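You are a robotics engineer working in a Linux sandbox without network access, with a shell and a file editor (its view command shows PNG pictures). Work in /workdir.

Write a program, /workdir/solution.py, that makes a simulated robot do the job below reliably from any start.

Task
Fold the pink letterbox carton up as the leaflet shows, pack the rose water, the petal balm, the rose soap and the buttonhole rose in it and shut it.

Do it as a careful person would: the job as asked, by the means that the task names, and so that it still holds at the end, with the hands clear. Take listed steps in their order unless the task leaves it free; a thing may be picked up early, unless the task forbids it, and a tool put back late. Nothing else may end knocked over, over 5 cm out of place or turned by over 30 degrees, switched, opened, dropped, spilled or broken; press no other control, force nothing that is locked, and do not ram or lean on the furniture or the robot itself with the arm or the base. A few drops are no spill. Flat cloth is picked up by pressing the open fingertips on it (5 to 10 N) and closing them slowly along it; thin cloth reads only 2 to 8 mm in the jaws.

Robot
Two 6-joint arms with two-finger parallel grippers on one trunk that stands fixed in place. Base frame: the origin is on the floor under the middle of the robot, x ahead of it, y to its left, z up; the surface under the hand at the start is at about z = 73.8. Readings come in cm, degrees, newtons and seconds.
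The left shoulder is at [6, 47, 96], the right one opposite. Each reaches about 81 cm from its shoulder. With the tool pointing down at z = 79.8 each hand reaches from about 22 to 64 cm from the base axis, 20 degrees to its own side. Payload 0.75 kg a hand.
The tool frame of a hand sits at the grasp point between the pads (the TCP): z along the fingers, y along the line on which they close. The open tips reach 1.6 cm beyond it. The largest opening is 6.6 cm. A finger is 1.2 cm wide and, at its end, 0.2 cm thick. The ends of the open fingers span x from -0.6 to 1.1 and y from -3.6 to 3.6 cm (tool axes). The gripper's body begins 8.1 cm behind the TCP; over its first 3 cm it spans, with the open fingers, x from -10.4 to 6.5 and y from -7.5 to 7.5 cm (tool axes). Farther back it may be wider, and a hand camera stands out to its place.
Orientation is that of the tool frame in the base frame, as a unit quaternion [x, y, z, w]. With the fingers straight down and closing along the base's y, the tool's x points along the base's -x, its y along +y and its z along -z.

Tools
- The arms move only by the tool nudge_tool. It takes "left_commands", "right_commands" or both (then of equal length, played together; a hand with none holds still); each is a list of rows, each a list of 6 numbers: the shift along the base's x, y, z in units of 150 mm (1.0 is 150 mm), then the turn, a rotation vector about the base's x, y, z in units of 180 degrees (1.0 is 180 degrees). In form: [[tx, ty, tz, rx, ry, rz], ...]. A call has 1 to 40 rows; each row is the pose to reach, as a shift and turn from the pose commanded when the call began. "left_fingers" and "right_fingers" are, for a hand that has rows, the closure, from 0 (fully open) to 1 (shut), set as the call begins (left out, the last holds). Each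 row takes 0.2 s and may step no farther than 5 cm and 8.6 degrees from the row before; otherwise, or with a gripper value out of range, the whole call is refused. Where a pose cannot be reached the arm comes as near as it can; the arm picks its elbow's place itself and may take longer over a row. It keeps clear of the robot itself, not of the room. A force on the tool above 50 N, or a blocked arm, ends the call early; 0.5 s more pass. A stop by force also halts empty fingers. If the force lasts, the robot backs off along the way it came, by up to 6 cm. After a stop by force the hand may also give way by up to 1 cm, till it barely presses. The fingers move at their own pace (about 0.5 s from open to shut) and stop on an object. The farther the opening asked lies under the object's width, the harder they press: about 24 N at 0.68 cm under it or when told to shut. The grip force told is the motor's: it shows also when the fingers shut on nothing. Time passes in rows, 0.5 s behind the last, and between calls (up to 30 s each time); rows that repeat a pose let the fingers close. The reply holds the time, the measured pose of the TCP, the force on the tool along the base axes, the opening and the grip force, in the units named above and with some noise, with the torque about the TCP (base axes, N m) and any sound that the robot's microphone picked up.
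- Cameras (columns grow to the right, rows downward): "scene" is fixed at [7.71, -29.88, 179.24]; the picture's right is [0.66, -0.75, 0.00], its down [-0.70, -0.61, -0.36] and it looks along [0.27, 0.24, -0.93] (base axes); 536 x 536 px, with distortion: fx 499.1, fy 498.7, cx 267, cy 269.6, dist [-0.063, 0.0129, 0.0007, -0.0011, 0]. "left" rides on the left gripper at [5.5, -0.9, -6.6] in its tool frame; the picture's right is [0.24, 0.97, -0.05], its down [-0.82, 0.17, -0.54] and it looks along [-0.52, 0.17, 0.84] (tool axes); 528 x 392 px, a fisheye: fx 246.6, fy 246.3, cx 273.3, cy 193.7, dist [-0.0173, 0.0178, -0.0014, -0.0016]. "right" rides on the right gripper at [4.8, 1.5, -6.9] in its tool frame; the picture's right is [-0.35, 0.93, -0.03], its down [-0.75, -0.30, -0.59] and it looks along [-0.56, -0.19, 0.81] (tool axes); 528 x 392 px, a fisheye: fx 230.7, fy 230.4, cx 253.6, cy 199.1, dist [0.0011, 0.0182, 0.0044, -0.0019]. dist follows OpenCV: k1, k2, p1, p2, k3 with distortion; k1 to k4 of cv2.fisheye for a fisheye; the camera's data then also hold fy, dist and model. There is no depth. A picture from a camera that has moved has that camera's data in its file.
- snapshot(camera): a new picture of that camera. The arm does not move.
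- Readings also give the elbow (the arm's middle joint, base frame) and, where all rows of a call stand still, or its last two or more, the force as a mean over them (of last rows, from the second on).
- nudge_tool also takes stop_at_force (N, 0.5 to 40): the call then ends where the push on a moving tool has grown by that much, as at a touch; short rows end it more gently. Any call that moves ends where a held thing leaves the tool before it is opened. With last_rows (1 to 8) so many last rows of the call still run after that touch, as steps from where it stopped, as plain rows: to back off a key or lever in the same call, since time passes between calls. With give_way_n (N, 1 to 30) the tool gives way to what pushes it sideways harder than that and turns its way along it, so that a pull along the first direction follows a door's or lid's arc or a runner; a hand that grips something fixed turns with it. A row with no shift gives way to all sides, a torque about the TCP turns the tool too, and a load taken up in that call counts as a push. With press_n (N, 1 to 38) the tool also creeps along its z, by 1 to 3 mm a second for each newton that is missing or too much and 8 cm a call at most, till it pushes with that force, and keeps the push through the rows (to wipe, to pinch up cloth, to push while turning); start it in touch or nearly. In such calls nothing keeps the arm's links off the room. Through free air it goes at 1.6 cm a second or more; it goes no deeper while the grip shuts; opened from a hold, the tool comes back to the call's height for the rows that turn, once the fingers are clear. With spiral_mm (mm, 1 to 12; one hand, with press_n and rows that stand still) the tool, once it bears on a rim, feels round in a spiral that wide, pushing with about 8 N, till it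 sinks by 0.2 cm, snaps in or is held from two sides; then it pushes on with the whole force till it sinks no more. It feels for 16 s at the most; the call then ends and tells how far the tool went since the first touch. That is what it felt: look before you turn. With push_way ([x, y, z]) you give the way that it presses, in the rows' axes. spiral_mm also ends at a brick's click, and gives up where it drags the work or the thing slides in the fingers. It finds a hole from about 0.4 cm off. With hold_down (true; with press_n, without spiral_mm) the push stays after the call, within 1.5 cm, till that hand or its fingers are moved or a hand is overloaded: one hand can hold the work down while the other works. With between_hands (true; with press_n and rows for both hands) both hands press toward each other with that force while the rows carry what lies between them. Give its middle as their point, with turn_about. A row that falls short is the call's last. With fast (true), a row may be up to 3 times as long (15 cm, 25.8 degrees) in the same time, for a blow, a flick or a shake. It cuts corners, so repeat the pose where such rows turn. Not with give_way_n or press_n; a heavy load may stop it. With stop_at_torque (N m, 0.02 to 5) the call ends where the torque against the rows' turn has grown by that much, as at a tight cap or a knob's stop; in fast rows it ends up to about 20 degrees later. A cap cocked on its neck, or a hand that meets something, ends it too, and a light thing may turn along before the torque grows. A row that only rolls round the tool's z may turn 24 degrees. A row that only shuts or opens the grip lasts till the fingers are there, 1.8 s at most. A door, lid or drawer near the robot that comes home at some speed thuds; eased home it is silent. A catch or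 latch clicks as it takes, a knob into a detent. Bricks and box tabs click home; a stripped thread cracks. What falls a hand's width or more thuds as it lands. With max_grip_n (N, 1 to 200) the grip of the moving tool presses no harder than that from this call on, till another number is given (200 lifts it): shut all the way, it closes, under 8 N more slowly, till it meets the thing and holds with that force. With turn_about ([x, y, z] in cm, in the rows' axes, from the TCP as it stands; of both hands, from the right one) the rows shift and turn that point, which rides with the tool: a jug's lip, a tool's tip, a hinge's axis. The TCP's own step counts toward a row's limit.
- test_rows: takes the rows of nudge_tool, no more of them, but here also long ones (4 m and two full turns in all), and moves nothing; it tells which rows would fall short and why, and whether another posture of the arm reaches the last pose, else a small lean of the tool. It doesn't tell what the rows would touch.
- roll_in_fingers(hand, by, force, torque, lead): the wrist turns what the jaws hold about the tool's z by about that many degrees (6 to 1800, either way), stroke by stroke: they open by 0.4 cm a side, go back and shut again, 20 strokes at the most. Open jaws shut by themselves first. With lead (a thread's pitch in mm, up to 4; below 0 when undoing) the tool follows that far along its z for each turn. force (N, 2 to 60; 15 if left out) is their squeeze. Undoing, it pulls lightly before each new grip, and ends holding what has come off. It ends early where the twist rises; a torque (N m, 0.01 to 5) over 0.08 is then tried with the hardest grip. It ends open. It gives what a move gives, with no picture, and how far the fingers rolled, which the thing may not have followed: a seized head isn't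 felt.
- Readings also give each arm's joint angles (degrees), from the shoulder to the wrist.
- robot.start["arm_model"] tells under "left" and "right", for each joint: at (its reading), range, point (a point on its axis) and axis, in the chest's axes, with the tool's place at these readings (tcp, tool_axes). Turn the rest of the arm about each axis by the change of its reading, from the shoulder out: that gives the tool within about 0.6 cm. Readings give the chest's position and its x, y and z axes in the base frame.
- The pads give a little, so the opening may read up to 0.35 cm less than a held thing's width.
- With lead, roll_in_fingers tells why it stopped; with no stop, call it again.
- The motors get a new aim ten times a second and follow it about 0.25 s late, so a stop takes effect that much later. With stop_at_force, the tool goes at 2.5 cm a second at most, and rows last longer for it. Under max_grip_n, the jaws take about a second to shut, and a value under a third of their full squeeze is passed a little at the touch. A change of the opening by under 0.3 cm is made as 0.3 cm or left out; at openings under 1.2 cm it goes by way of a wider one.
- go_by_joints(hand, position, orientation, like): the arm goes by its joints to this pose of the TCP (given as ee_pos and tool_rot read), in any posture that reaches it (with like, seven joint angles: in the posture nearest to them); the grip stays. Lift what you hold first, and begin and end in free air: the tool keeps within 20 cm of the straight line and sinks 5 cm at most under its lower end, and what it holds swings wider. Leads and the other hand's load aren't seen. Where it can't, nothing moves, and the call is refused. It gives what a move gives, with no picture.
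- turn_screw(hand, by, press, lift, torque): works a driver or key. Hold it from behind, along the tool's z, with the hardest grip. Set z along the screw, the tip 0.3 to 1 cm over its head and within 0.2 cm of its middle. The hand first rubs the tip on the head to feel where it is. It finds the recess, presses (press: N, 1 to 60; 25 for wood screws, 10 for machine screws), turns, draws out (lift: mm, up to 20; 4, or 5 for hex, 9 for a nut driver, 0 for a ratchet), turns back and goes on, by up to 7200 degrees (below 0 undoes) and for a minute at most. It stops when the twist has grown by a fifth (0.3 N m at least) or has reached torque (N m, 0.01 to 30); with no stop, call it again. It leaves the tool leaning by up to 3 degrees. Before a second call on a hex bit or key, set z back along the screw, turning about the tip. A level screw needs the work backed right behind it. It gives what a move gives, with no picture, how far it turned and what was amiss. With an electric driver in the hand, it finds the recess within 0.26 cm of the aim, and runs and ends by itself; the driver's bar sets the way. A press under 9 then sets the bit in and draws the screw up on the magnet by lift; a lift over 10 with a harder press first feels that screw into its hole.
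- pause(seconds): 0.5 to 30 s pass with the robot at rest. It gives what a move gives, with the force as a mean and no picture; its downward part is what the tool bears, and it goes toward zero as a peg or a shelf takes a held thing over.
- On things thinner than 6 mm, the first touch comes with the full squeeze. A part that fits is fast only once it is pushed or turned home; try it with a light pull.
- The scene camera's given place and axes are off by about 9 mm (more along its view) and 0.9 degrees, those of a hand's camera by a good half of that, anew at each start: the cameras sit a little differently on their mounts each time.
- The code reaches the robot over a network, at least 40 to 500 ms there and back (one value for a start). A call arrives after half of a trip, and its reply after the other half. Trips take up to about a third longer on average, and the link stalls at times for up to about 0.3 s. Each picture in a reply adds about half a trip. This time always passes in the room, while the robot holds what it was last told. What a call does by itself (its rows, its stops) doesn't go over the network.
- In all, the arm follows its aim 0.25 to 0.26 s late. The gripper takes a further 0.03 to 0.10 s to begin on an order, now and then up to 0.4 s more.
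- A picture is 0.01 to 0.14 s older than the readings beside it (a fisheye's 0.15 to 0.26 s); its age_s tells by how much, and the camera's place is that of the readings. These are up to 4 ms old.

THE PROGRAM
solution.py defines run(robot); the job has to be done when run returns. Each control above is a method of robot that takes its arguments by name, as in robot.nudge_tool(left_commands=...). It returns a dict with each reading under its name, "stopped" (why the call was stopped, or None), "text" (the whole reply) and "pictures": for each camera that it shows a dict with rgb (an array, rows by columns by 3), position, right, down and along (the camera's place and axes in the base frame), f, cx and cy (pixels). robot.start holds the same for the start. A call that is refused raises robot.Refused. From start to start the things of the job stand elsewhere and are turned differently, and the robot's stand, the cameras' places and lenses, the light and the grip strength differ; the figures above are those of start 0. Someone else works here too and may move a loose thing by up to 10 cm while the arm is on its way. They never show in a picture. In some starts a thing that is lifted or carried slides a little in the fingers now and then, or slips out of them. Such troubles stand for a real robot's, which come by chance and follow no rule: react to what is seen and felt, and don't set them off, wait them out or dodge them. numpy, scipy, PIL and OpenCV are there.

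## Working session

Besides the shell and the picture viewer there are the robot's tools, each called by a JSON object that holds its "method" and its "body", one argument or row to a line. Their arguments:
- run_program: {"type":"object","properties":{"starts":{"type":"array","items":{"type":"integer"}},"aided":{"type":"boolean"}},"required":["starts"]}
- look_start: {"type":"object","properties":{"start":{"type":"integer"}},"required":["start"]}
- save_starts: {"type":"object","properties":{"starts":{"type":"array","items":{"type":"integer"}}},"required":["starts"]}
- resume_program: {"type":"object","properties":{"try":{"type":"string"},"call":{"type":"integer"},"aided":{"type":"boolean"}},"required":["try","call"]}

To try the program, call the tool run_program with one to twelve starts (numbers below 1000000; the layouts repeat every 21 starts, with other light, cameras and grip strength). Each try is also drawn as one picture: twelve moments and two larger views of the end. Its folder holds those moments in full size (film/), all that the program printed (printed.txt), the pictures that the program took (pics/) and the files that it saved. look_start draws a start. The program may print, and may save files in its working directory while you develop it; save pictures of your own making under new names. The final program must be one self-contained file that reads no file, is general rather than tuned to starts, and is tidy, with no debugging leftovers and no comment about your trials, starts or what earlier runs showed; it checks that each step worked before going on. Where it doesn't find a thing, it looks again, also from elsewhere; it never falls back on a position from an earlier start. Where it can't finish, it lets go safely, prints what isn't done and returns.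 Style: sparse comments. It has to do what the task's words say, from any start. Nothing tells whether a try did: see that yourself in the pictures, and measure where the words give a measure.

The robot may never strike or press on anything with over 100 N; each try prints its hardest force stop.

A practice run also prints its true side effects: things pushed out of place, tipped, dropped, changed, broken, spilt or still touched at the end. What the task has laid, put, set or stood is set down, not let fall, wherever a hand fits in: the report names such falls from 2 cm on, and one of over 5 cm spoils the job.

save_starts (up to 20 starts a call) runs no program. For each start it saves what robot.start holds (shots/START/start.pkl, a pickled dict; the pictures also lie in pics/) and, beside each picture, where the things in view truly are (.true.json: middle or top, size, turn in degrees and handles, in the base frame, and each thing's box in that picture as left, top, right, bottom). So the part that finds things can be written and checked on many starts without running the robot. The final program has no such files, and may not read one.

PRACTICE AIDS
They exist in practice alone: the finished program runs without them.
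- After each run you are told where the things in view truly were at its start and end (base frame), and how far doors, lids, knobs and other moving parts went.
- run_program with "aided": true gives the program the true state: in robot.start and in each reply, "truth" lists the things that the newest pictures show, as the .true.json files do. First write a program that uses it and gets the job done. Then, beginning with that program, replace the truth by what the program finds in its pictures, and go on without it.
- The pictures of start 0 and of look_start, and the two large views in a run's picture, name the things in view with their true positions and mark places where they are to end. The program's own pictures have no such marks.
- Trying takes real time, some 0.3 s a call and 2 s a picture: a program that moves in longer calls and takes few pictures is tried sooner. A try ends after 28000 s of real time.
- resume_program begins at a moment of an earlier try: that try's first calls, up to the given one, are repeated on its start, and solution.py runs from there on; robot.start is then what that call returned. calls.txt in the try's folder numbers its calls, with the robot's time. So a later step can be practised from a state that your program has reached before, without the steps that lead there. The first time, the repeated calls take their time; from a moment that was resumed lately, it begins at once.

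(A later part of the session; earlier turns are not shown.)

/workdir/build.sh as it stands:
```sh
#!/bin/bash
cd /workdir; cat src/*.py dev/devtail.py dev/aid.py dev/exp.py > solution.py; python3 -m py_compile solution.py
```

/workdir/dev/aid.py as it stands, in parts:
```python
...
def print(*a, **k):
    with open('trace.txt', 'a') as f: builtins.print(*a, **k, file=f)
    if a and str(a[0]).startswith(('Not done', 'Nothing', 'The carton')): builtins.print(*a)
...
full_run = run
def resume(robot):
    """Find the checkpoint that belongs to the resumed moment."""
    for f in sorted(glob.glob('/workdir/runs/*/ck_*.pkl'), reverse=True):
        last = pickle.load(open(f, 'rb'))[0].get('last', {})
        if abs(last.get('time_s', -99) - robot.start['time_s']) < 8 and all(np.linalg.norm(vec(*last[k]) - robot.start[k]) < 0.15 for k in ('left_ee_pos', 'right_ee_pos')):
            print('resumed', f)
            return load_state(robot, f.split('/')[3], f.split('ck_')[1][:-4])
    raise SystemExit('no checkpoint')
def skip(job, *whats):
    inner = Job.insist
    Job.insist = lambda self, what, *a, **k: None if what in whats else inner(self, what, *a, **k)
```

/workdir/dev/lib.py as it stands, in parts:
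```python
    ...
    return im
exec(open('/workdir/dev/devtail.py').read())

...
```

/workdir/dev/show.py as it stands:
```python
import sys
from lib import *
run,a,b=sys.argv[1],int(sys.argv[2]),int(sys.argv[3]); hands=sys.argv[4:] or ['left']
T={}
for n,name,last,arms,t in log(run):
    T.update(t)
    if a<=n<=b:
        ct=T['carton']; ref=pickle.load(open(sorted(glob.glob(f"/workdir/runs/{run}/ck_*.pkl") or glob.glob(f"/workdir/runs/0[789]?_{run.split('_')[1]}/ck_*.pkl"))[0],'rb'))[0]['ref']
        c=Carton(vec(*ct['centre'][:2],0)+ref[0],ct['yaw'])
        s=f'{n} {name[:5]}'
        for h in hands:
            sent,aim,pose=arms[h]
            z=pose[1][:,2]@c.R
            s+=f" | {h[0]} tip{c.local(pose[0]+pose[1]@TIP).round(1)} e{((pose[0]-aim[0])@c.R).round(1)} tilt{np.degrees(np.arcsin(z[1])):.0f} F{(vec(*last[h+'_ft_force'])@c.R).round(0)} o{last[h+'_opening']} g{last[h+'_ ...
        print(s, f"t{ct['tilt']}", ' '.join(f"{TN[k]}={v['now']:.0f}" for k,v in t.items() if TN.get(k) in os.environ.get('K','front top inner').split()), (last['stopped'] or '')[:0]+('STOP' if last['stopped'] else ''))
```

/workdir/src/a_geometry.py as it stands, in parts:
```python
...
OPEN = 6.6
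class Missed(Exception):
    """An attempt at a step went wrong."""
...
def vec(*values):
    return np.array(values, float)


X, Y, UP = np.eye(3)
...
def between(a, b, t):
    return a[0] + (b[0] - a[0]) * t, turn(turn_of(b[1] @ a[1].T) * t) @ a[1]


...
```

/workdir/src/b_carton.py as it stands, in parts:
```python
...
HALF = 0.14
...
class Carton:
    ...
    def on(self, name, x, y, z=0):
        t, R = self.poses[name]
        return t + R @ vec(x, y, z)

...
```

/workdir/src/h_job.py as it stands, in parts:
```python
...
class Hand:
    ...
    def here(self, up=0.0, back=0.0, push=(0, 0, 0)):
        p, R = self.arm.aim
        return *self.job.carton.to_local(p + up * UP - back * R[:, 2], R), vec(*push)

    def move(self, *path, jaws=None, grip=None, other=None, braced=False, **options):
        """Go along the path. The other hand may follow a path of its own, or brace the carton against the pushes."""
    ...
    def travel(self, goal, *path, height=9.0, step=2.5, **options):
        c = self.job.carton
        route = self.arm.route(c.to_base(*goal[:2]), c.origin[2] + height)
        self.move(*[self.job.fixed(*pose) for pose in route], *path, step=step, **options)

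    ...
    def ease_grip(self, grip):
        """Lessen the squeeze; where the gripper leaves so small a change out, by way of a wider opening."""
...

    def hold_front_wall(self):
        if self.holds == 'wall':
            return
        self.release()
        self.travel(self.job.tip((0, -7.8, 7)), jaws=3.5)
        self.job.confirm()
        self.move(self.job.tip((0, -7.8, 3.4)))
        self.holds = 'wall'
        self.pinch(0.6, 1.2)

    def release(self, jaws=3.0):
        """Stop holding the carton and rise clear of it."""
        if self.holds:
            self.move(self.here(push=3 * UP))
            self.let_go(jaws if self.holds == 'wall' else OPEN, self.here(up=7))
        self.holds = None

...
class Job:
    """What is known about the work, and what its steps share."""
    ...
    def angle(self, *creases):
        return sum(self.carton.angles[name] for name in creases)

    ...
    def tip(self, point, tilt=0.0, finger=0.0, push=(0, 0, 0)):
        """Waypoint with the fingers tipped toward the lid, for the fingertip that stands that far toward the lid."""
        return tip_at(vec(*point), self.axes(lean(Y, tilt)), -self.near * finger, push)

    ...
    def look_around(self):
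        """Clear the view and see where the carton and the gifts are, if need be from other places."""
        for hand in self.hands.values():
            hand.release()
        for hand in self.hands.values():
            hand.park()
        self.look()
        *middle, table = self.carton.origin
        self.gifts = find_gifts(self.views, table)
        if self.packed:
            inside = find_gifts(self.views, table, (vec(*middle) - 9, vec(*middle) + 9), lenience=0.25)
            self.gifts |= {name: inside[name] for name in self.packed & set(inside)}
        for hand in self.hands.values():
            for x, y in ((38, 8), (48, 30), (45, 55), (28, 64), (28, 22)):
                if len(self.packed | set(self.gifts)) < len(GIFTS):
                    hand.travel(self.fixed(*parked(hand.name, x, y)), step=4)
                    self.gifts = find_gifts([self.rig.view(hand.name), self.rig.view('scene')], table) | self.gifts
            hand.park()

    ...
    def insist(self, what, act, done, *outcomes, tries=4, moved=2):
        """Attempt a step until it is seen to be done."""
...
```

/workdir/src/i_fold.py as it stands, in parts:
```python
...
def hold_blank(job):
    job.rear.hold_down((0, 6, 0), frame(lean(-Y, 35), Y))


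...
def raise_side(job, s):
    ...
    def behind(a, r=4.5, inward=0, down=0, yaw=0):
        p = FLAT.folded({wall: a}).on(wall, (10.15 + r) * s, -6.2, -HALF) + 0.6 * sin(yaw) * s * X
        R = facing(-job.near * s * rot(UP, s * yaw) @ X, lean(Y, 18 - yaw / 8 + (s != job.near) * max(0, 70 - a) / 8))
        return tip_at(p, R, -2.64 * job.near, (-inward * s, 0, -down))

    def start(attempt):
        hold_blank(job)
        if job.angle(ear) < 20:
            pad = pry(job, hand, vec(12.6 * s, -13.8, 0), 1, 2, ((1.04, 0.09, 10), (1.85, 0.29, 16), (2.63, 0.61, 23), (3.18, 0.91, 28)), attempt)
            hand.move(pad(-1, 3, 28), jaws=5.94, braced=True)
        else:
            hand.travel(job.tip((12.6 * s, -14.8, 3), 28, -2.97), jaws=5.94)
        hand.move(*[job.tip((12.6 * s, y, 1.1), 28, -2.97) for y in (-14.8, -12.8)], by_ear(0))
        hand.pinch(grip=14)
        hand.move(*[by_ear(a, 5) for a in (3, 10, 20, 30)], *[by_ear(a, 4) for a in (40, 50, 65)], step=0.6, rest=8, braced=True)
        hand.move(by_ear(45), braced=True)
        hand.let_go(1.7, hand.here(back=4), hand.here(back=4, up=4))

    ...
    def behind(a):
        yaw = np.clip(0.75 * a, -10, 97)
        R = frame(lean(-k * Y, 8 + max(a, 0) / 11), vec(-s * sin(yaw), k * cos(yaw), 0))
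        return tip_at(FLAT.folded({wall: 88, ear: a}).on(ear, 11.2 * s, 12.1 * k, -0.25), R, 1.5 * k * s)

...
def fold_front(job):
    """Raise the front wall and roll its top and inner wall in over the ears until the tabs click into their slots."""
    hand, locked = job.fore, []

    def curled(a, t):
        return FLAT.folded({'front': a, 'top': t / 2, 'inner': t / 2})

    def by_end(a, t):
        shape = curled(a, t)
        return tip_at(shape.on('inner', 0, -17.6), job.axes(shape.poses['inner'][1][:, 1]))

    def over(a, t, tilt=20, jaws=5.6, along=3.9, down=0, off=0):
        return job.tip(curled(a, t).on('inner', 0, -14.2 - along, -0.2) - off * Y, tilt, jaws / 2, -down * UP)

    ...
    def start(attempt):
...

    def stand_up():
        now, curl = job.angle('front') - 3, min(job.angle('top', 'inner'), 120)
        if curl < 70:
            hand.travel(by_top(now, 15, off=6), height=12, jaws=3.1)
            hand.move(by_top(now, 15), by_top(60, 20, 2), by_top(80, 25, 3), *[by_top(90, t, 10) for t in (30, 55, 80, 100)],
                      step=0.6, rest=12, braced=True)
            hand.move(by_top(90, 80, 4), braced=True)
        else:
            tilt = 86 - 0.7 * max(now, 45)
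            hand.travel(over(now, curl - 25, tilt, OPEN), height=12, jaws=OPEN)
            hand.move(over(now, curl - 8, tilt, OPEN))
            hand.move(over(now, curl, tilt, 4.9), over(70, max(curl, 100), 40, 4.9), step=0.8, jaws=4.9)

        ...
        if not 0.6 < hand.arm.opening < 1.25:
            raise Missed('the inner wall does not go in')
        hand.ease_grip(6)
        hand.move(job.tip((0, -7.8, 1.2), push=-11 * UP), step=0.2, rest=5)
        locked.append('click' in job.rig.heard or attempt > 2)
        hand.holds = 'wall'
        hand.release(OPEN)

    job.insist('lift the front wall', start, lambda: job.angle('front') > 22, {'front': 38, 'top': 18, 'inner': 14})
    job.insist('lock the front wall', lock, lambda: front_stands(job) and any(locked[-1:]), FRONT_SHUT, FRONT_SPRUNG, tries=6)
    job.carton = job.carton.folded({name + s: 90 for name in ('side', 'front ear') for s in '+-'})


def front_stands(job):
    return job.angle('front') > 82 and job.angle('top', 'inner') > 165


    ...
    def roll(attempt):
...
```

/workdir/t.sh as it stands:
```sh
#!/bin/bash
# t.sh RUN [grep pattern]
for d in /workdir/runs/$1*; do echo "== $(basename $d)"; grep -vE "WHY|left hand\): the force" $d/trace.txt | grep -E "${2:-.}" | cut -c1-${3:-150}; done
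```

```bash
cd /workdir && cat > /tmp/e.py <<'E'
import sys; sys.path.insert(0,'/workdir/dev'); from ed import *
f='src/i_fold.py'
rep(f,"    hand, locked = job.fore, []\n","    hand, rear, locked = job.fore, job.rear, []\n")
between(f,"    def over(a, t, tilt=20","    def start(attempt):\n        hold_blank(job)\n        if job.angle('front', 'top'",'''    def behind(a, t, off=0):
        return job.tip(curled(a, t).on('inner', 0, -16.5, -0.2) - off * Y, 48, 1.8)

    def astride(a, height, tilt, down=0, off=0, jaws=3.6):
        """Waypoint with the outer fingertip on the front wall, while the other one bears on the inner wall."""
        return job.tip(curled(a, 0).on('front', 0, -8.15 - height, -HALF) - off * Y, tilt, -jaws / 2, vec(0, down / 3, -down))

    def over_top(y, height, down=0):
        """The back of the lower finger lies level here; a fingertip would wedge itself into the crease."""
        return job.tip((5.5 * job.near, y, height), -70, 1.2, -down * UP)

''')
between(f,"    def stand_up():","    job.insist('lift the front wall'",'''    def roll():
        hold_blank(job)
        now, curl = job.angle('front') - 3, job.angle('top', 'inner')
        if curl < 70:
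            hand.travel(behind(now, curl, off=5), height=12, jaws=3.6)
            hand.move(behind(now, curl), behind(60, 30), behind(80, 40), astride(90, 4.6, 48, 2), step=0.7, braced=True)
        else:
            hand.travel(astride(now, 6.5, 60, off=2.5), height=12, jaws=3.6)
            hand.move(astride(now, 4.2, 60), astride(70, 4, 50, 1), step=0.7, braced=True)
        hand.move(astride(90, 3.8, 35, 5), astride(90, 3.2, 15, 6), astride(90, 2.6, 0, 6), step=0.5, braced=True)
        hand.move(astride(90, 2.2, -8, 5, off=0.45, jaws=2.9), other=[rear.here(push=-12 * UP)], step=0.5, jaws=2.9)
        for tilt in (6, 10, 14):
            # As the hand tips back, the inner pad lifts the tabs over the bottom.
            hand.move(hand.here(), job.tip((0, -7.6, 1.7), -7), job.tip((0, -7.9, 2), tilt), job.tip((0, -7.8, 2)), step=0.3, rest=2, jaws=0)
            if 0.6 < hand.arm.opening < 1.25:
                return
        raise Missed('the inner wall does not go in')

    def lock(attempt):
        job.rig.heard = ''
        if front_stands(job):
            hand.hold_front_wall()
        else:
            roll()
        hand.holds = 'wall'
        hand.ease_grip(6)
        rear.release()
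        rear.travel(over_top(4, 9), over_top(-9.6, 7.5), height=10, step=2, jaws=2.4)
        rear.move(over_top(-9.6, 6.3), over_top(-9.6, 5.8, 16 + 2 * attempt), other=[hand.here(), hand.here(up=-0.5, push=-8 * UP)], step=0.4, rest=6)
        hand.release(OPEN)
        rear.move(over_top(-9.6, 6), over_top(-9.6, 8), over_top(0, 12), step=1.5)
        locked.append('click' in job.rig.heard or len(locked) > 1)

''')
E
python3 /tmp/e.py; cat > dev/exp.py <<'E'
def run(robot):
    t = robot.start['time_s']
    if t < 1: return full_run(robot)
    job = resume(robot)
    inner = Job.insist
    Job.insist = lambda self, *a, **k: inner(self, *a, **dict(k, tries=2))
    skip(job, 'lift the front wall')
    try: fold_front(job)
    except Failed: pass
E
./build.sh
```

```text
(no output)
```

{"method": "resume_program", "body": {
  "try": "088_start16",
  "call": 175,
  "aided": true
}}

```text
start 16: the program ran to its end; ended at 505 s after 48 calls; force stops 0; side effects: none; picture: runs/090_start16/film.png
truly, at the start (base frame, cm): pink letterbox carton middle [42.0, 2.1, 73.4], turned 180.0 degrees; rose water middle [38.4, -44.6, 74.7], turned -83.0 degrees; pink letterbox carton inside top [42.0, 2.0, 73.6], turned 180.0 degrees; petal balm middle [34.3, 27.0, 74.5], turned 179.0 degrees; rose soap middle [64.8, 32.3, 74.4], turned -94.0 degrees; buttonhole rose middle [55.3, -29.5, 76.2], turned -62.0 degrees; pink letterbox carton wall top middle [42.1, 16.0, 73.4], turned to -0.0 degrees (shut 90.0, open 0.0); pink letterbox carton front wall middle [42.1, 13.0, 73.4], turned to -0.0 degrees (shut 90.0, open 0.0); pink letterbox carton inner wall middle [42.1, 18.9, 73.4], turned to -0.0 degrees (shut 90.0, open 0.0); pink letterbox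 carton right front ear middle [29.3, 13.0, 73.4], turned to -0.0 degrees (shut 90.0, open 0.0); pink letterbox carton lid middle [41.9, -19.0, 73.4], turned to 0.0 degrees (shut 90.0, open 0.0); pink letterbox carton right lid wing middle [30.2, -19.3, 73.4], turned to 0.0 degrees (shut 90.0, open 0.0); pink letterbox carton right side middle [29.2, 2.2, 73.4], turned to 0.0 degrees (shut 90.0, open 0.0); pink letterbox carton lid flap middle [41.9, -28.8, 73.4], turned to 0.0 degrees (shut 90.0, open 0.0); pink letterbox carton left front ear middle [54.9, 12.8, 73.4], turned to -0.0 degrees (shut 90.0, open 0.0); pink letterbox carton back wall middle [42.0, -8.7, 73.4], turned to -0.0 degrees (shut 90.0, open 0.0)
truly, at the end (base frame, cm): pink letterbox carton middle [42.5, 5.1, 73.4], turned -177.0 degrees; rose water middle [38.4, -44.6, 74.7], turned -83.0 degrees; pink letterbox carton inside top [42.5, 5.0, 73.6], turned -177.0 degrees; petal balm middle [32.0, 30.3, 74.5], turned -141.0 degrees; rose soap middle [64.8, 32.3, 74.4], turned -94.0 degrees; buttonhole rose middle [52.0, -36.2, 76.2], turned -65.0 degrees; pink letterbox carton inner wall middle [42.1, 14.1, 79.2], turned to 71.8 degrees (shut 90.0, open 0.0); pink letterbox carton wall top middle [42.0, 16.5, 78.0], turned to 35.7 degrees (shut 90.0, open 0.0); pink letterbox carton front wall middle [42.0, 14.9, 75.5], turned to 52.1 degrees (shut 90.0, open 0.0); pink letterbox carton right front ear middle [34.8, 12.8, 76.2], turned to 85.9 degrees (shut 90.0, open 0.0); pink letterbox carton left front ear middle [49.4, 13.5, 76.2], turned to 85.9 degrees (shut 90.0, open 0.0); pink letterbox carton right side middle [32.3, 4.6, 76.1], turned to 88.1 degrees (shut 90.0, open 0.0); pink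 letterbox carton left side middle [52.7, 5.6, 76.1], turned to 88.1 degrees (shut 90.0, open 0.0); pink letterbox carton right back ear middle [30.9, -5.5, 76.0], turned to -40.0 degrees (shut 90.0, open 0.0); pink letterbox carton back wall middle [43.0, -5.7, 73.4], turned to -0.0 degrees (shut 90.0, open 0.0); pink letterbox carton left back ear middle [55.0, -4.4, 76.0], turned to -37.5 degrees (shut 90.0, open 0.0)
truly, parts that move: pink letterbox carton wall top turns from 90 (shut) to 0 (open) degrees: -0 at the start, -0 to 63.3 on the way, 35.7 at the end; pink letterbox carton front wall turns from 90 (shut) to 0 (open) degrees: -0 at the start, -0 to 90.6 on the way, 52.1 at the end; pink letterbox carton inner wall turns from 90 (shut) to 0 (open) degrees: -0 at the start, -0 to 123.1 on the way, 71.8 at the end; pink letterbox carton right front ear turns from 90 (shut) to 0 (open) degrees: -0 at the start, -0 to 91.2 on the way, 85.9 at the end; pink letterbox carton lid turns from 90 (shut) to 0 (open) degrees: 0 at the start, 0 to 0 on the way, -0 at the end; pink letterbox carton right lid wing turns from 90 (shut) to 0 (open) degrees: 0 at the start, 0 to 0 on the way, 0 at the end; pink letterbox carton right side turns from 90 (shut) to 0 (open) degrees: 0 at the start, 0 to 88.1 on the way, 88.1 at the end; pink letterbox carton lid flap turns from 90 (shut) to 0 (open) degrees: 0 at the start, 0 to 0 on the way, 0 at the end
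```

```bash
cd /workdir/dev && export OMP_NUM_THREADS=1 OPENBLAS_NUM_THREADS=1; ../t.sh 090; python3 show.py 090_start16 176 230 left right | grep -v "snaps" | sed 's/nudge | . //' | cut -c1-200
```

```text
== 090_start16
resumed /workdir/runs/088_start16/ck_175.pkl
  ease 14.8 0.86
  ease 5.9 1.25
443s lock the front [193] c42.2,3.8 y-178 front=52 inner=71 side-=88 top=31 a0.58 
  ease 7.3 0.88
  !! 212 {'stopped in row 2 (left hand)': 'the arm was blocked (hand on the other arm); the commanded pose is now the measured one'}
lock the front wall: stopped in row 2 (left hand): the arm was blocked (hand on the other arm); the commanded pose is now the measured one
  !! 215 {'stopped in row 7 (left hand)': 'the arm was blocked (hand on the other arm); the commanded pose is now the measured one'}
504s lock the front [223] c42.5,5.1 y-177 front=52 inner=72 top=36 a0.57 
176 tip[ -0.3 -20.    4.7] e[-0.3 -0.   0.1] tilt48 F[ 6. -2.  4.] o3.62 g0.1 | r tip[-0.   6.   0.7] e[-0.  -0.2  0.1] tilt-35 F[ 3.  2. 25.] o6.6 g0.1 t0 inner=31 top=7 front=40 
177 tip[-0.2 -7.2  6. ] e[-0.2 -0.1 -0.1] tilt48 F[ 5. -7.  5.] o3.62 g0.3 | r tip[-0.   6.   0.7] e[-0.  -0.2  0.1] tilt-35 F[ 5.  4. 26.] o6.6 g0.0 t0 inner=47 top=13 front=90 
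178 tip[-0.1 -6.5  2.7] e[-0.1 -0.1 -0. ] tilt0 F[  8. -11.   9.] o3.43 g4.3 | r tip[-0.   6.   0.7] e[-0.  -0.2  0.1] tilt-35 F[ 0.  3. 24.] o6.6 g0.1 t0 inner=116 top=22 front=90 
179 tip[-0.1 -6.9  2.5] e[-0.1  0.3  0.3] tilt-8 F[  9. -11.  12.] o2.95 g4.9 | r tip[-0.   6.   0.7] e[-0.  -0.2  0.1] tilt-35 F[ 4.  4. 18.] o6.6 g0.0 t0 inner=118 top=31 front=90 
180 tip[-0.1 -7.7  2.5] e[-0.1 -0.   0.5] tilt0 F[ 12. -13.  12.] o0.98 g18.1 | r tip[-0.   6.   0.7] e[-0.1 -0.2  0.1] tilt-35 F[ 3.  4. 17.] o6.6 g0.0 t0 inner=123 top=52 front=90 
181 tip[-0.1 -7.8  2.5] e[-0.1 -0.1  0.5] tilt0 F[ 11. -13.  11.] o0.86 g14.8 | r tip[-0.   6.   0.7] e[-0.1 -0.2  0.1] tilt-35 F[ 3.  4. 18.] o6.6 g0.2 t0 inner=121 top=57 front=90 
182 tip[-0.1 -7.8  2.2] e[-0.1 -0.   0.2] tilt-0 F[ 7. -8.  7.] o0.95 g18.7 | r tip[-0.   6.   0.7] e[-0.1 -0.2  0.1] tilt-35 F[ 4.  5. 17.] o6.6 g0.0 t0 inner=123 top=54 front=91 
183 tip[-0.1 -7.6  2.2] e[-0.1  0.1  0.2] tilt-0 F[ 4. -4.  7.] o1.25 g5.9 | r tip[-0.   6.   0.7] e[-0.1 -0.2  0.1] tilt-35 F[ 3.  4. 18.] o6.6 g0.0 t0 inner=121 top=52 front=90 
184 tip[-0.1 -7.6  2.2] e[-0.1  0.1  0.2] tilt-0 F[ 4. -5.  6.] o1.24 g5.3 | r tip[-0.1  5.9  0.8] e[-0.1 -0.2  0.2] tilt-35 F[6. 4. 5.] o6.6 g0.0 t0 inner=121 top=52 front=90 
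185 tip[-0.1 -7.7  2.2] e[-0.1  0.1  0.2] tilt-0 F[ 2. -3.  5.] o1.24 g5.2 | r tip[0.  6.1 7.7] e[ 0.  -0.   0.1] tilt-35 F[-1.  0. -5.] o6.6 g0.1 t0 inner=121 top=52 front=90 
186 tip[-0.1 -7.8  2.1] e[-0.8 -0.7  0.1] tilt-1 F[ 0. -8.  5.] o1.06 g6.2 | r tip[ 4.9 -8.4  7.6] e[-1.2  0.8 -1. ] tilt-69 F[ 5. 18.  3.] o2.27 g0.1 t0 inner=121 top=55 front=90 
187 tip[-0.3 -7.7  1.7] e[-0.8 -0.6  0.2] tilt-1 F[-2. -8. 15.] o1.1 g7.6 | r tip[ 4.8 -8.8  7.1] e[-1.1  0.5  0.1] tilt-70 F[ 1. 10. 21.] o1.98 g0.1 t1 inner=119 top=57 front=90 
188 tip[-0.3 -7.8  1.7] e[-0.8 -0.6  0.2] tilt-1 F[  4. -11.  10.] o1.09 g7.3 | r tip[ 4.8 -8.9  7.1] e[-1.1  0.5  0.1] tilt-70 F[ 2. 10. 20.] o1.98 g0.1 t1 inner=119 top=58 front=90 
189 tip[ 0.5 -8.   4.6] e[ 0.5 -0.7 -3.9] tilt-3 F[ -9.  12. -23.] o6.6 g1.4 | r tip[ 5.1 -9.7  7.4] e[-0.2 -0.2  0.5] tilt-70 F[-0. -2. 19.] o2.42 g1.9 t0 inner=77 top=44 front=80 
190 tip[-0.7 -7.3  8.5] e[-0.3  0.1  0. ] tilt-0 F[ 0. -1. -5.] o6.58 g0.2 | r tip[ 5.3 -0.2 13.3] e[-0.1 -0.1  0.2] tilt-70 F[-6. -6. -5.] o2.36 g0.1 t0 inner=71 top=31 front=52 
194 tip[-0.7 -7.3  8.5] e[-0.3  0.1  0.1] tilt-0 F[ 0. -0. -5.] o6.58 g0.1 | r tip[0.3 6.2 2.5] e[ 0.1  0.2 -0. ] tilt-35 F[6. 6. 4.] o6.56 g0.1 t0 inner=71 top=31 front=52 
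198 tip[-0.7 -7.2  8.5] e[-0.3  0.1  0.1] tilt-0 F[ 0. -1. -5.] o6.58 g0.0 | r tip[0.1 6.  0.7] e[-0.   0.   0.1] tilt-35 F[ 4.  6. 20.] o6.59 g1.5 t0 inner=71 top=31 front=52 
199 tip[-0.7 -7.2  8.5] e[-0.3  0.1  0.1] tilt-0 F[ 1. -0. -5.] o6.58 g0.1 | r tip[0.1 6.  0.7] e[-0.   0.   0.1] tilt-35 F[ 2.  4. 26.] o6.59 g1.2 t0 inner=71 top=31 front=52 
200 tip[ -0.3 -14.1   6.5] e[-0.3  0.  -0. ] tilt60 F[ 6. -2.  4.] o3.58 g0.1 | r tip[0.1 6.  0.7] e[-0.   0.   0.1] tilt-35 F[ 2.  3. 25.] o6.59 g1.1 t0 inner=71 top=31 front=52 
201 tip[-0.2 -8.7  5.2] e[-0.2 -0.1 -0. ] tilt50 F[ 2. -3. -6.] o3.59 g0.8 | r tip[0.1 6.  0.7] e[-0.   0.   0.1] tilt-35 F[ 5.  6. 27.] o6.59 g0.6 t0 inner=71 top=31 front=69 
202 tip[ 0.2 -6.7  2.2] e[ 0.2 -0.1 -0.5] tilt-0 F[  7. -12.   5.] o3.62 g1.8 | r tip[0.1 6.  0.7] e[-0.   0.   0.1] tilt-35 F[ 0.  4. 24.] o6.58 g0.8 t0 inner=101 top=42 front=88 
203 tip[ 0.3 -7.1  1.8] e[ 0.3  0.2 -0.4] tilt-8 F[ 6. -9.  4.] o3.01 g1.2 | r tip[0.  6.  0.7] e[-0.1  0.   0.1] tilt-35 F[ 3.  5. 20.] o6.58 g1.1 t0 inner=110 top=45 front=89 
204 tip[ 0.3 -7.9  1.8] e[ 0.1  0.1 -0.2] tilt-0 F[ 9. -9.  2.] o0.82 g26.7 | r tip[-0.   5.9  0.7] e[-0.1  0.1  0.1] tilt-35 F[ 2.  5. 18.] o6.6 g0.4 t0 inner=120 top=59 front=90 
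205 tip[ 0.3 -7.9  1.8] e[ 0.1  0.1 -0.2] tilt-0 F[ 6. -5.  3.] o0.88 g7.3 | r tip[-0.   5.9  0.7] e[-0.1  0.1  0.1] tilt-35 F[ 1.  4. 19.] o6.6 g1.0 t0 inner=120 top=60 front=90 
206 tip[ 0.3 -7.9  1.8] e[ 0.   0.1 -0.2] tilt-0 F[ 7. -6.  7.] o0.88 g7.3 | r tip[-0.1  5.8  0.7] e[-0.2 -0.1  0.1] tilt-35 F[3. 4. 4.] o6.55 g0.1 t0 inner=120 top=60 front=90 
207 tip[ 0.3 -7.9  1.8] e[ 0.   0.1 -0.2] tilt-0 F[ 7. -7.  5.] o0.86 g7.3 | r tip[0.2 5.7 7.9] e[ 0.1 -0.1  0.3] tilt-35 F[-3. -1. -4.] o6.56 g0.0 t0 inner=119 top=60 front=90 
208 tip[ 0.3 -7.9  1.7] e[-0.7 -0.9 -0.3] tilt-1 F[  4. -11.   6.] o0.89 g5.1 | r tip[ 5.3 -8.1  7.4] e[-1.2  1.  -1.2] tilt-69 F[ 4. 16.  2.] o2.27 g0.1 t0 inner=119 top=60 front=90 
209 tip[ 0.2 -7.8  1.4] e[-0.8 -0.8 -0.1] tilt-1 F[-1. -8. 15.] o1.12 g7.4 | r tip[ 5.2 -8.4  7. ] e[-1.3  0.7  0.1] tilt-70 F[ 0. 10. 22.] o1.98 g0.1 t1 inner=114 top=62 front=90 
210 tip[ 0.2 -7.8  1.4] e[-0.8 -0.8 -0.1] tilt-1 F[  7. -15.   2.] o1.1 g6.8 | r tip[ 5.2 -8.4  7. ] e[-1.3  0.7  0.1] tilt-70 F[ 1.  8. 22.] o1.99 g0.1 t1 inner=114 top=63 front=90 
211 tip[ 1.3 -8.1  4. ] e[ 0.7 -1.2 -4.5] tilt-4 F[-11.   8. -27.] o6.6 g0.0 | r tip[ 5.5 -9.   7.4] e[-0.5  0.1  0.4] tilt-70 F[-0.  1. 24.] o2.5 g3.1 t0 inner=75 top=53 front=84 
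212 tip[ 1.2 -8.1  4.2] e[ 0.6 -1.1 -4.4] tilt-4 F[-4.  5.  1.] o6.6 g0.0 | r tip[ 5.7 -9.1  7.3] e[-0.4 -9.6 -5.8] tilt-70 F[0. 1. 0.] o2.36 g0.1 t0 inner=78 top=49 front=83 STOP
213 tip[ 1.2 -8.   4.2] e[0. 0. 0.] tilt-4 F[-4.  5.  2.] o6.6 g0.1 | r tip[ 5.7 -9.1  7.3] e[ 0.  0. -0.] tilt-70 F[2. 0. 1.] o2.35 g0.1 t0 inner=78 top=49 front=83 
214 tip[ 1.2 -8.   4.2] e[0. 0. 0.] tilt-4 F[-3.  6.  1.] o6.6 g0.0 | r tip[ 5.7 -9.1  7.3] e[ 0.  0. -0.] tilt-70 F[1. 1. 1.] o2.35 g0.1 t0 inner=78 top=49 front=83 
215 tip[ 1.5 -9.   7.1] e[ 0.5 -1.2 -7.1] tilt-9 F[-5.  4.  1.] o6.6 g0.0 | r tip[ 5.6 -9.7 10. ] e[ 0.2 -0.8  2.6] tilt-72 F[-0. -2.  1.] o2.38 g0.0 t0 inner=72 top=36 front=52 STOP
216 go_by | l tip[ 1.7 -9.2  8.5] e[ 0.2 -0.2  1.4] tilt-10 F[-13.  11. -19.] o6.6 g0.0 | r tip[  5.7 -10.   10.8] e[ 0.2 -0.2  0.8] tilt-73 F[2. 0. 4.] o2.48 g3.2 t0 inner=72 top=36 front=52 
217 tip[ 1.4 -8.7 10.5] e[ 0.5 -0.9 -4.7] tilt-8 F[-3.  4. -6.] o6.6 g0.1 | r tip[  5.9 -10.   10.8] e[ 0.1 -0.  -0. ] tilt-73 F[-5. -6. -3.] o2.38 g0.1 t0 inner=72 top=36 front=52 
218 tip[ 1.1 -8.2 12.6] e[ 0.2 -0.6 -2.6] tilt-6 F[ 1. -1. -5.] o6.6 g0.1 | r tip[  5.9 -10.   10.8] e[ 0.1 -0.  -0. ] tilt-73 F[-0. -1.  1.] o6.55 g0.1 t0 inner=72 top=36 front=52 
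219 tip[ 1.1 -8.1 13.6] e[ 0.2 -0.4 -1.6] tilt-5 F[ 3. -4.  2.] o6.6 g0.1 | r tip[ 5.3 -7.1 17.1] e[-0.5  0.4 -2.8] tilt-70 F[ -2.   1. -11.] o6.44 g0.1 t0 inner=72 top=36 front=52 
220 go_by | l tip[ 1.1 -8.  13.6] e[ 0.3 -0.4 -1.6] tilt-5 F[ 3. -4. -2.] o6.6 g0.1 | r tip[ 5.4 -7.1 17.1] e[-0.4  0.5 -2.9] tilt-70 F[-4. -1. -6.] o6.52 g0.0 t0 inner=72 top=36 front=52 
```

```bash
cd /workdir && ls runs/090_start16/film; python3 -c "
from PIL import Image
import glob
fs=sorted(glob.glob('runs/090_start16/film/*'))
print([Image.open(f).size for f in fs][:3])"
```

```text
00_401s.png
01_423s.png
02_423s.png
03_443s.png
04_453s.png
05_453s.png
06_477s.png
07_477s.png
08_503s.png
09_504s.png
10_504s.png
11_505s.png
[(640, 400), (640, 400), (640, 400)]
```

View /workdir/runs/090_start16/film.png

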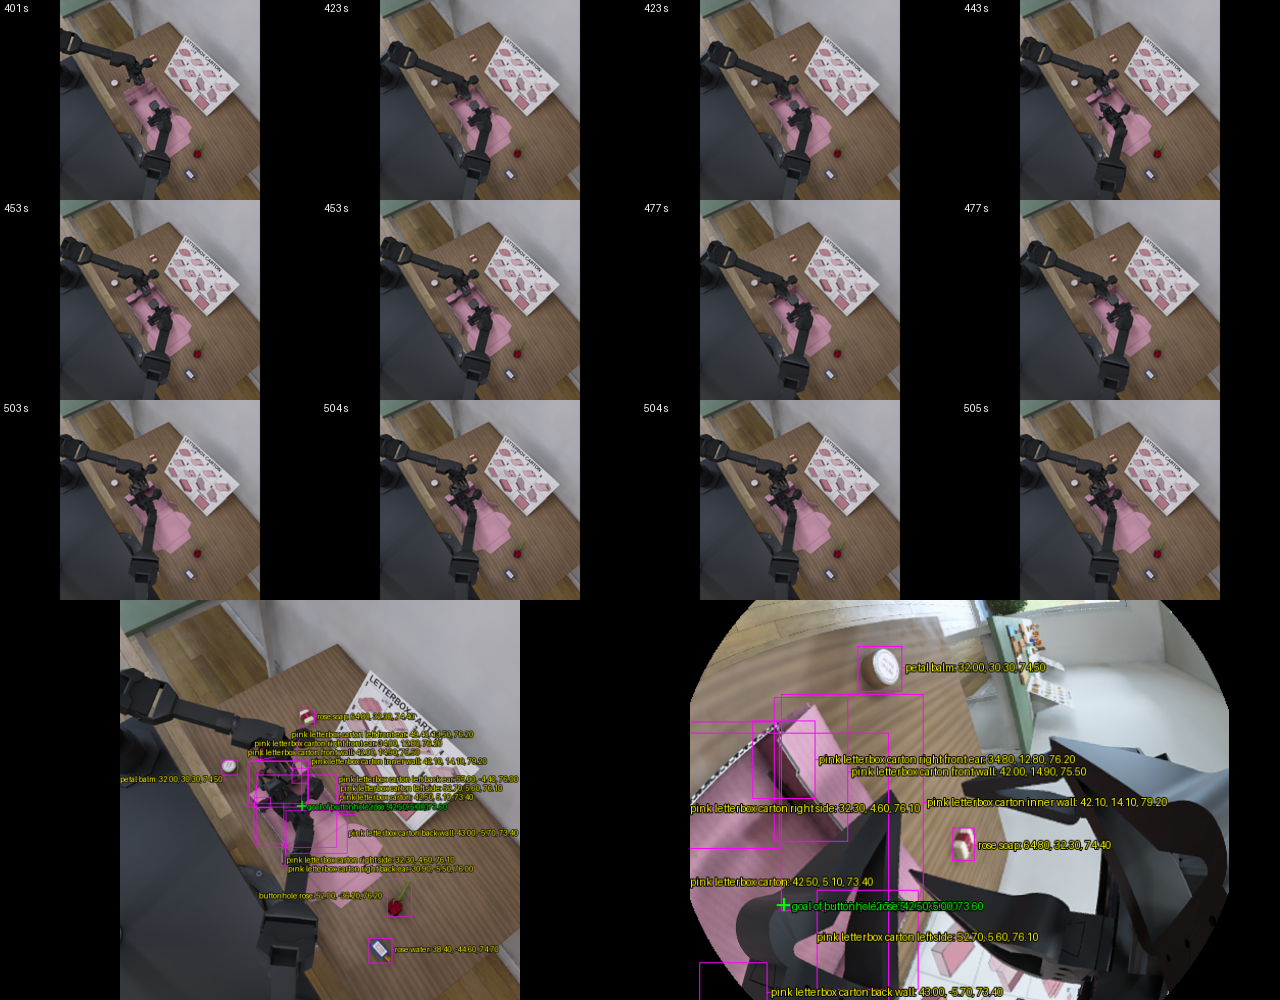

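```bash
cd /workdir && cat > /tmp/e.py <<'E'
import sys; sys.path.insert(0,'/workdir/dev'); from ed import *
f='src/i_fold.py'
rep(f,"    hand, rear, locked = job.fore, job.rear, []\n","    hand, rear, x, locked = job.fore, job.rear, -6.8 * job.near, []\n")
rep(f,"on('inner', 0, -16.5, -0.2)","on('inner', x, -16.5, -0.2)")
rep(f,"on('front', 0, -8.15 - height","on('front', x, -8.15 - height")
rep(f,"job.tip((5.5 * job.near, y, height), -70, 1.2, -down * UP)","job.tip((-x, y, height), -70, 0, -down * UP)")
rep(f,"job.tip((0, -7.6, 1.7), -7), job.tip((0, -7.9, 2), tilt), job.tip((0, -7.8, 2))","job.tip((x, -7.6, 1.7), -7), job.tip((x, -7.9, 2), tilt), job.tip((x, -7.8, 2))")
rep(f,"            hand.hold_front_wall()\n        else:","            hand.hold_front_wall(x)\n        else:")
rep(f,"over_top(4, 9), over_top(-9.6, 7.5), height=10, step=2, jaws=2.4)","over_top(2, 8), over_top(-9.6, 7.3), height=10, step=2, jaws=0)")
rep(f,"        hand.release(OPEN)\n        rear.move(over_top(-9.6, 6), over_top(-9.6, 8), over_top(0, 12), step=1.5)","        hand.release()\n        rear.move(over_top(-9.6, 6), over_top(-9.6, 7.5), over_top(0, 9), over_top(0, 13), step=1.5)")
rep('src/h_job.py',"def hold_front_wall(self):","def hold_front_wall(self, x=0.0):")
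rep('src/h_job.py',"self.job.tip((0, -7.8, 7))","self.job.tip((x, -7.8, 7))")
rep('src/h_job.py',"self.job.tip((0, -7.8, 3.4))","self.job.tip((x, -7.8, 3.4))")
E
python3 /tmp/e.py; ./build.sh
```

```text
(no output)
```

{"method": "resume_program", "body": {
  "try": "088_start16",
  "call": 175,
  "aided": true
}}

```text
start 16: the program ran to its end; ended at 492 s after 38 calls; force stops 0; side effects: none; picture: runs/091_start16/film.png
truly, at the start (base frame, cm): pink letterbox carton middle [42.0, 2.1, 73.4], turned 180.0 degrees; rose water middle [38.4, -44.6, 74.7], turned -83.0 degrees; pink letterbox carton inside top [42.0, 2.0, 73.6], turned 180.0 degrees; petal balm middle [34.3, 27.0, 74.5], turned 179.0 degrees; rose soap middle [64.8, 32.3, 74.4], turned -94.0 degrees; buttonhole rose middle [55.3, -29.5, 76.2], turned -62.0 degrees; pink letterbox carton wall top middle [42.1, 16.0, 73.4], turned to -0.0 degrees (shut 90.0, open 0.0); pink letterbox carton front wall middle [42.1, 13.0, 73.4], turned to -0.0 degrees (shut 90.0, open 0.0); pink letterbox carton inner wall middle [42.1, 18.9, 73.4], turned to -0.0 degrees (shut 90.0, open 0.0); pink letterbox carton right front ear middle [29.3, 13.0, 73.4], turned to -0.0 degrees (shut 90.0, open 0.0); pink letterbox carton lid middle [41.9, -19.0, 73.4], turned to 0.0 degrees (shut 90.0, open 0.0); pink letterbox carton right lid wing middle [30.2, -19.3, 73.4], turned to 0.0 degrees (shut 90.0, open 0.0); pink letterbox carton right side middle [29.2, 2.2, 73.4], turned to 0.0 degrees (shut 90.0, open 0.0); pink letterbox carton lid flap middle [41.9, -28.8, 73.4], turned to 0.0 degrees (shut 90.0, open 0.0); pink letterbox carton left front ear middle [54.9, 12.8, 73.4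], turned to -0.0 degrees (shut 90.0, open 0.0); pink letterbox carton back wall middle [42.0, -8.7, 73.4], turned to -0.0 degrees (shut 90.0, open 0.0)
truly, at the end (base frame, cm): pink letterbox carton middle [42.6, 3.3, 73.4], turned 180.0 degrees; rose water middle [38.4, -44.6, 74.7], turned -83.0 degrees; pink letterbox carton inside top [42.6, 3.2, 73.6], turned 180.0 degrees; petal balm middle [32.0, 30.3, 74.5], turned -141.0 degrees; rose soap middle [64.8, 32.3, 74.4], turned -94.0 degrees; buttonhole rose middle [52.0, -36.2, 76.2], turned -65.0 degrees; pink letterbox carton left front ear middle [50.0, 11.3, 76.2], turned to 86.0 degrees (shut 90.0, open 0.0); pink letterbox carton inner wall middle [42.7, 12.3, 79.1], turned to 71.2 degrees (shut 90.0, open 0.0); pink letterbox carton wall top middle [42.7, 14.8, 78.0], turned to 38.6 degrees (shut 90.0, open 0.0); pink letterbox carton front wall middle [42.7, 13.1, 75.5], turned to 52.1 degrees (shut 90.0, open 0.0); pink letterbox carton left side middle [52.8, 3.3, 76.1], turned to 88.3 degrees (shut 90.0, open 0.0); pink letterbox carton right side middle [32.4, 3.4, 76.1], turned to 88.3 degrees (shut 90.0, open 0.0); pink letterbox carton right front ear middle [35.4, 11.4, 76.2], turned to 86.0 degrees (shut 90.0, open 0.0); pink letterbox carton right back ear middle [30.5, -6.7, 76.0], turned to -40.0 degrees (shut 90.0, open 0.0); pink letterbox carton back wall middle [42.6, -7.5, 73.4], turned to -0.0 degrees (shut 90.0, open 0.0); pink letterbox carton left back ear middle [54.6, -6.9, 76.0], turned to -37.6 degrees (shut 90.0, open 0.0)
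truly, parts that move: pink letterbox carton wall top turns from 90 (shut) to 0 (open) degrees: -0 at the start, -0 to 69.1 on the way, 38.6 at the end; pink letterbox carton front wall turns from 90 (shut) to 0 (open) degrees: -0 at the start, -0 to 90.6 on the way, 52.1 at the end; pink letterbox carton inner wall turns from 90 (shut) to 0 (open) degrees: -0 at the start, -0 to 122.7 on the way, 71.2 at the end; pink letterbox carton right front ear turns from 90 (shut) to 0 (open) degrees: -0 at the start, -0 to 90.7 on the way, 86 at the end; pink letterbox carton lid turns from 90 (shut) to 0 (open) degrees: 0 at the start, 0 to 0 on the way, -0 at the end; pink letterbox carton right lid wing turns from 90 (shut) to 0 (open) degrees: 0 at the start, 0 to 0 on the way, 0 at the end; pink letterbox carton right side turns from 90 (shut) to 0 (open) degrees: 0 at the start, 0 to 88.3 on the way, 88.3 at the end; pink letterbox carton lid flap turns from 90 (shut) to 0 (open) degrees: 0 at the start, 0 to 0 on the way, 0 at the end
```

```bash
cd /workdir/dev && export OMP_NUM_THREADS=1 OPENBLAS_NUM_THREADS=1; ../t.sh 091; python3 show.py 091_start16 176 192 left right | grep -v "snaps" | sed 's/nudge | . //' | cut -c1-200
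```

```text
== 091_start16
resumed /workdir/runs/088_start16/ck_175.pkl
  ease 7.0 0.97
439s lock the front [191] c42.4,3.4 y-180 front=52 inner=71 side-=88 top=35 a0.61 
  ease 7.6 0.88
490s lock the front [213] c42.6,3.3 y180 front=52 inner=71 side+=88 top=39 a0.56 
176 tip[ -6.9 -20.1   4.6] e[-0.1 -0.1  0. ] tilt48 F[ 8. -2.  4.] o3.62 g0.1 | r tip[-0.   6.   0.7] e[-0.  -0.2  0.1] tilt-35 F[ 3.  2. 25.] o6.6 g0.1 t0 inner=31 top=7 front=40 
177 tip[-7.  -7.3  5.9] e[-0.2 -0.2 -0.2] tilt48 F[ 8. -8.  5.] o3.62 g0.0 | r tip[-0.   6.   0.7] e[-0.  -0.2  0.1] tilt-35 F[ 5.  4. 26.] o6.6 g0.0 t0 inner=47 top=14 front=90 
178 tip[-6.6 -6.5  2.4] e[ 0.2 -0.1 -0.3] tilt-0 F[ 13. -14.   8.] o3.5 g3.9 | r tip[-0.   6.   0.7] e[-0.  -0.2  0.1] tilt-35 F[ 1.  3. 24.] o6.6 g0.1 t0 inner=116 top=24 front=90 
179 tip[-6.6 -7.   2.2] e[0.2 0.3 0. ] tilt-8 F[ 14. -14.   9.] o2.98 g4.7 | r tip[-0.   5.9  0.7] e[-0.1 -0.2  0.1] tilt-35 F[ 3.  4. 17.] o6.6 g0.2 t0 inner=120 top=31 front=90 
180 tip[-6.7 -7.8  2.2] e[ 0.1 -0.1  0.2] tilt-0 F[ 14. -13.   7.] o0.82 g27.6 | r tip[-0.1  6.   0.7] e[-0.1 -0.2  0.1] tilt-35 F[ 2.  3. 17.] o6.6 g0.0 t0 inner=123 top=56 front=91 
181 tip[-6.7 -7.8  2.2] e[ 0.1 -0.   0.2] tilt-0 F[ 8. -8.  9.] o0.97 g7.0 | r tip[-0.1  6.   0.7] e[-0.1 -0.2  0.1] tilt-35 F[ 0.  2. 17.] o6.6 g0.1 t0 inner=120 top=57 front=90 
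182 tip[-6.6 -7.8  2.2] e[ 0.1 -0.   0.2] tilt-0 F[ 9. -9.  8.] o0.97 g6.9 | r tip[-0.   5.8  0.9] e[-0.2 -0.3  0.3] tilt-36 F[6. 6. 3.] o6.6 g0.0 t0 inner=120 top=57 front=90 
183 tip[-6.6 -7.8  2.2] e[ 0.1 -0.   0.2] tilt-0 F[ 8. -8.  7.] o0.95 g5.7 | r tip[0.1 6.  7.6] e[ 0.  -0.2  0. ] tilt-35 F[ 0.  1. -4.] o6.6 g0.1 t0 inner=120 top=58 front=90 
184 tip[-6.6 -7.8  2.2] e[ 0.1 -0.   0.2] tilt-0 F[ 8. -8.  5.] o0.94 g6.4 | r tip[ 7.1 -9.4  7.1] e[ 0.2  0.1 -0.2] tilt-70 F[5. 6. 4.] o0.0 g20.9 t0 inner=120 top=58 front=90 
185 tip[-6.8 -7.9  1.1] e[-0.1 -0.1 -0.4] tilt-0 F[ 2. -5.  9.] o0.9 g5.6 | r tip[ 7.  -9.7  6.1] e[ 0.1 -0.1  0.3] tilt-70 F[ 6. 10. 21.] o0.0 g21.1 t1 inner=118 top=62 front=90 
186 tip[-6.8 -7.9  1.1] e[-0.1 -0.1 -0.4] tilt-0 F[ 3. -4.  3.] o0.9 g5.0 | r tip[ 7.  -9.7  6.1] e[ 0.1 -0.1  0.3] tilt-70 F[ 5. 10. 23.] o0.0 g21.4 t1 inner=117 top=62 front=90 
187 tip[-6.7 -7.5  8.3] e[ 0.   0.2 -0.2] tilt-0 F[ 2. -1. -4.] o3.0 g0.0 | r tip[ 7.  -9.7  6.2] e[ 0.1 -0.2  0.3] tilt-70 F[ 4.  5. 21.] o0.0 g21.0 t0 inner=71 top=59 front=89 
188 tip[-6.7 -7.5  8.4] e[ 0.   0.2 -0.1] tilt-0 F[ 1. -1. -5.] o3.0 g0.1 | r tip[ 6.7  0.1 13. ] e[-0.2  0.  -0. ] tilt-70 F[-4. -4. -6.] o0.0 g21.2 t0 inner=71 top=35 front=52 
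192 tip[-6.7 -7.5  8.4] e[ 0.   0.2 -0.1] tilt-0 F[ 0. -1. -5.] o3.0 g0.0 | r tip[0.3 6.2 2.2] e[ 0.2  0.2 -0.3] tilt-35 F[6. 5. 4.] o6.58 g0.0 t0 inner=71 top=35 front=52 
```

```bash
cd /workdir/dev && export OMP_NUM_THREADS=1 OPENBLAS_NUM_THREADS=1; K="front top inner side+" python3 show.py 091_start16 202 210 left right | grep -v "snaps" | sed 's/nudge | . //' | cut -c1-210; cd ..; cat > /tmp/e.py <<'E'
import sys; sys.path.insert(0,'/workdir/dev'); from ed import *
f='src/i_fold.py'
rep(f,"job.tip((-x, y, height), -70, 0, -down * UP)","job.tip((-x, y, height), -70, 0, vec(0, down / 6, -down))")
rep(f,"        hand.release()\n        rear.move(over_top(-9.6, 6)","        for F in (22, 28, 34): rear.move(over_top(-9.6, 5.8, F), rest=4)  # dev\n        hand.release()\n        rear.move(over_top(-9.6, 6)")
rep('dev/exp.py','tries=2','tries=1')
E
python3 /tmp/e.py; ./build.sh
```

```text
202 tip[-6.6 -7.9  1.6] e[ 0.1 -0.1 -0.4] tilt-0 F[11. -9. -0.] o0.82 g26.8 | r tip[-0.   6.   0.7] e[-0.1 -0.1  0.1] tilt-35 F[ 7.  7. 18.] o6.59 g0.8 t1 side+=88 inner=120 top=60 front=90 
203 tip[-6.5 -7.9  1.6] e[ 0.1 -0.1 -0.4] tilt-1 F[ 2. -3.  1.] o0.88 g7.6 | r tip[0.1 6.  0.7] e[-0.1 -0.1  0.1] tilt-35 F[ 6.  7. 17.] o6.59 g1.1 t0 side+=88 inner=120 top=60 front=90 
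204 tip[-6.5 -7.8  1.6] e[ 0.1 -0.1 -0.4] tilt-0 F[ 2. -2.  2.] o0.88 g7.3 | r tip[-0.1  5.8  0.8] e[-0.3 -0.3  0.2] tilt-35 F[7. 6. 3.] o6.58 g0.1 t0 side+=88 inner=120 top=60 front=90 
205 tip[-6.5 -7.8  1.6] e[ 0.1 -0.  -0.4] tilt-0 F[ 2. -2.  0.] o0.88 g7.1 | r tip[-0.   5.9  7.6] e[-0.2 -0.2 -0. ] tilt-35 F[ 0. -0. -4.] o6.58 g0.0 t0 side+=88 inner=119 top=60 front=90 
206 tip[-6.5 -7.8  1.6] e[ 0.1 -0.  -0.4] tilt-0 F[ 3. -3.  1.] o0.88 g7.1 | r tip[ 7.3 -9.5  7. ] e[ 0.3  0.  -0.3] tilt-70 F[5. 7. 4.] o0.0 g21.0 t0 side+=88 inner=119 top=60 front=90 
207 tip[-6.5 -8.   1.4] e[ 0.   0.  -0.1] tilt-0 F[ 4. -4. 11.] o0.89 g7.6 | r tip[ 7.2 -9.5  6. ] e[ 0.1 -0.   0.2] tilt-70 F[ 2.  5. 22.] o0.0 g20.8 t0 side+=88 inner=113 top=67 front=90 
208 tip[-6.5 -7.9  1.4] e[ 0.   0.  -0.1] tilt-0 F[ 1. -1.  4.] o0.89 g7.1 | r tip[ 7.2 -9.5  6. ] e[ 0.1 -0.   0.2] tilt-70 F[ 1.  4. 21.] o0.0 g21.1 t0 side+=88 inner=112 top=68 front=90 
209 tip[-6.6 -7.6  8.3] e[ 0.   0.2 -0.2] tilt-0 F[ 1. -2. -4.] o2.99 g0.0 | r tip[ 7.1 -9.6  6. ] e[ 0.1 -0.   0.2] tilt-70 F[ 2.  3. 21.] o0.0 g21.1 t0 side+=88 inner=71 top=69 front=90 
210 tip[-6.6 -7.7  8.3] e[ 0.   0.2 -0.2] tilt-0 F[ 1. -1. -4.] o2.99 g0.0 | r tip[ 6.9  0.1 13.2] e[-0.1  0.1  0.2] tilt-70 F[-6. -6. -6.] o0.0 g21.2 t0 side+=88 inner=71 top=39 front=52 
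```

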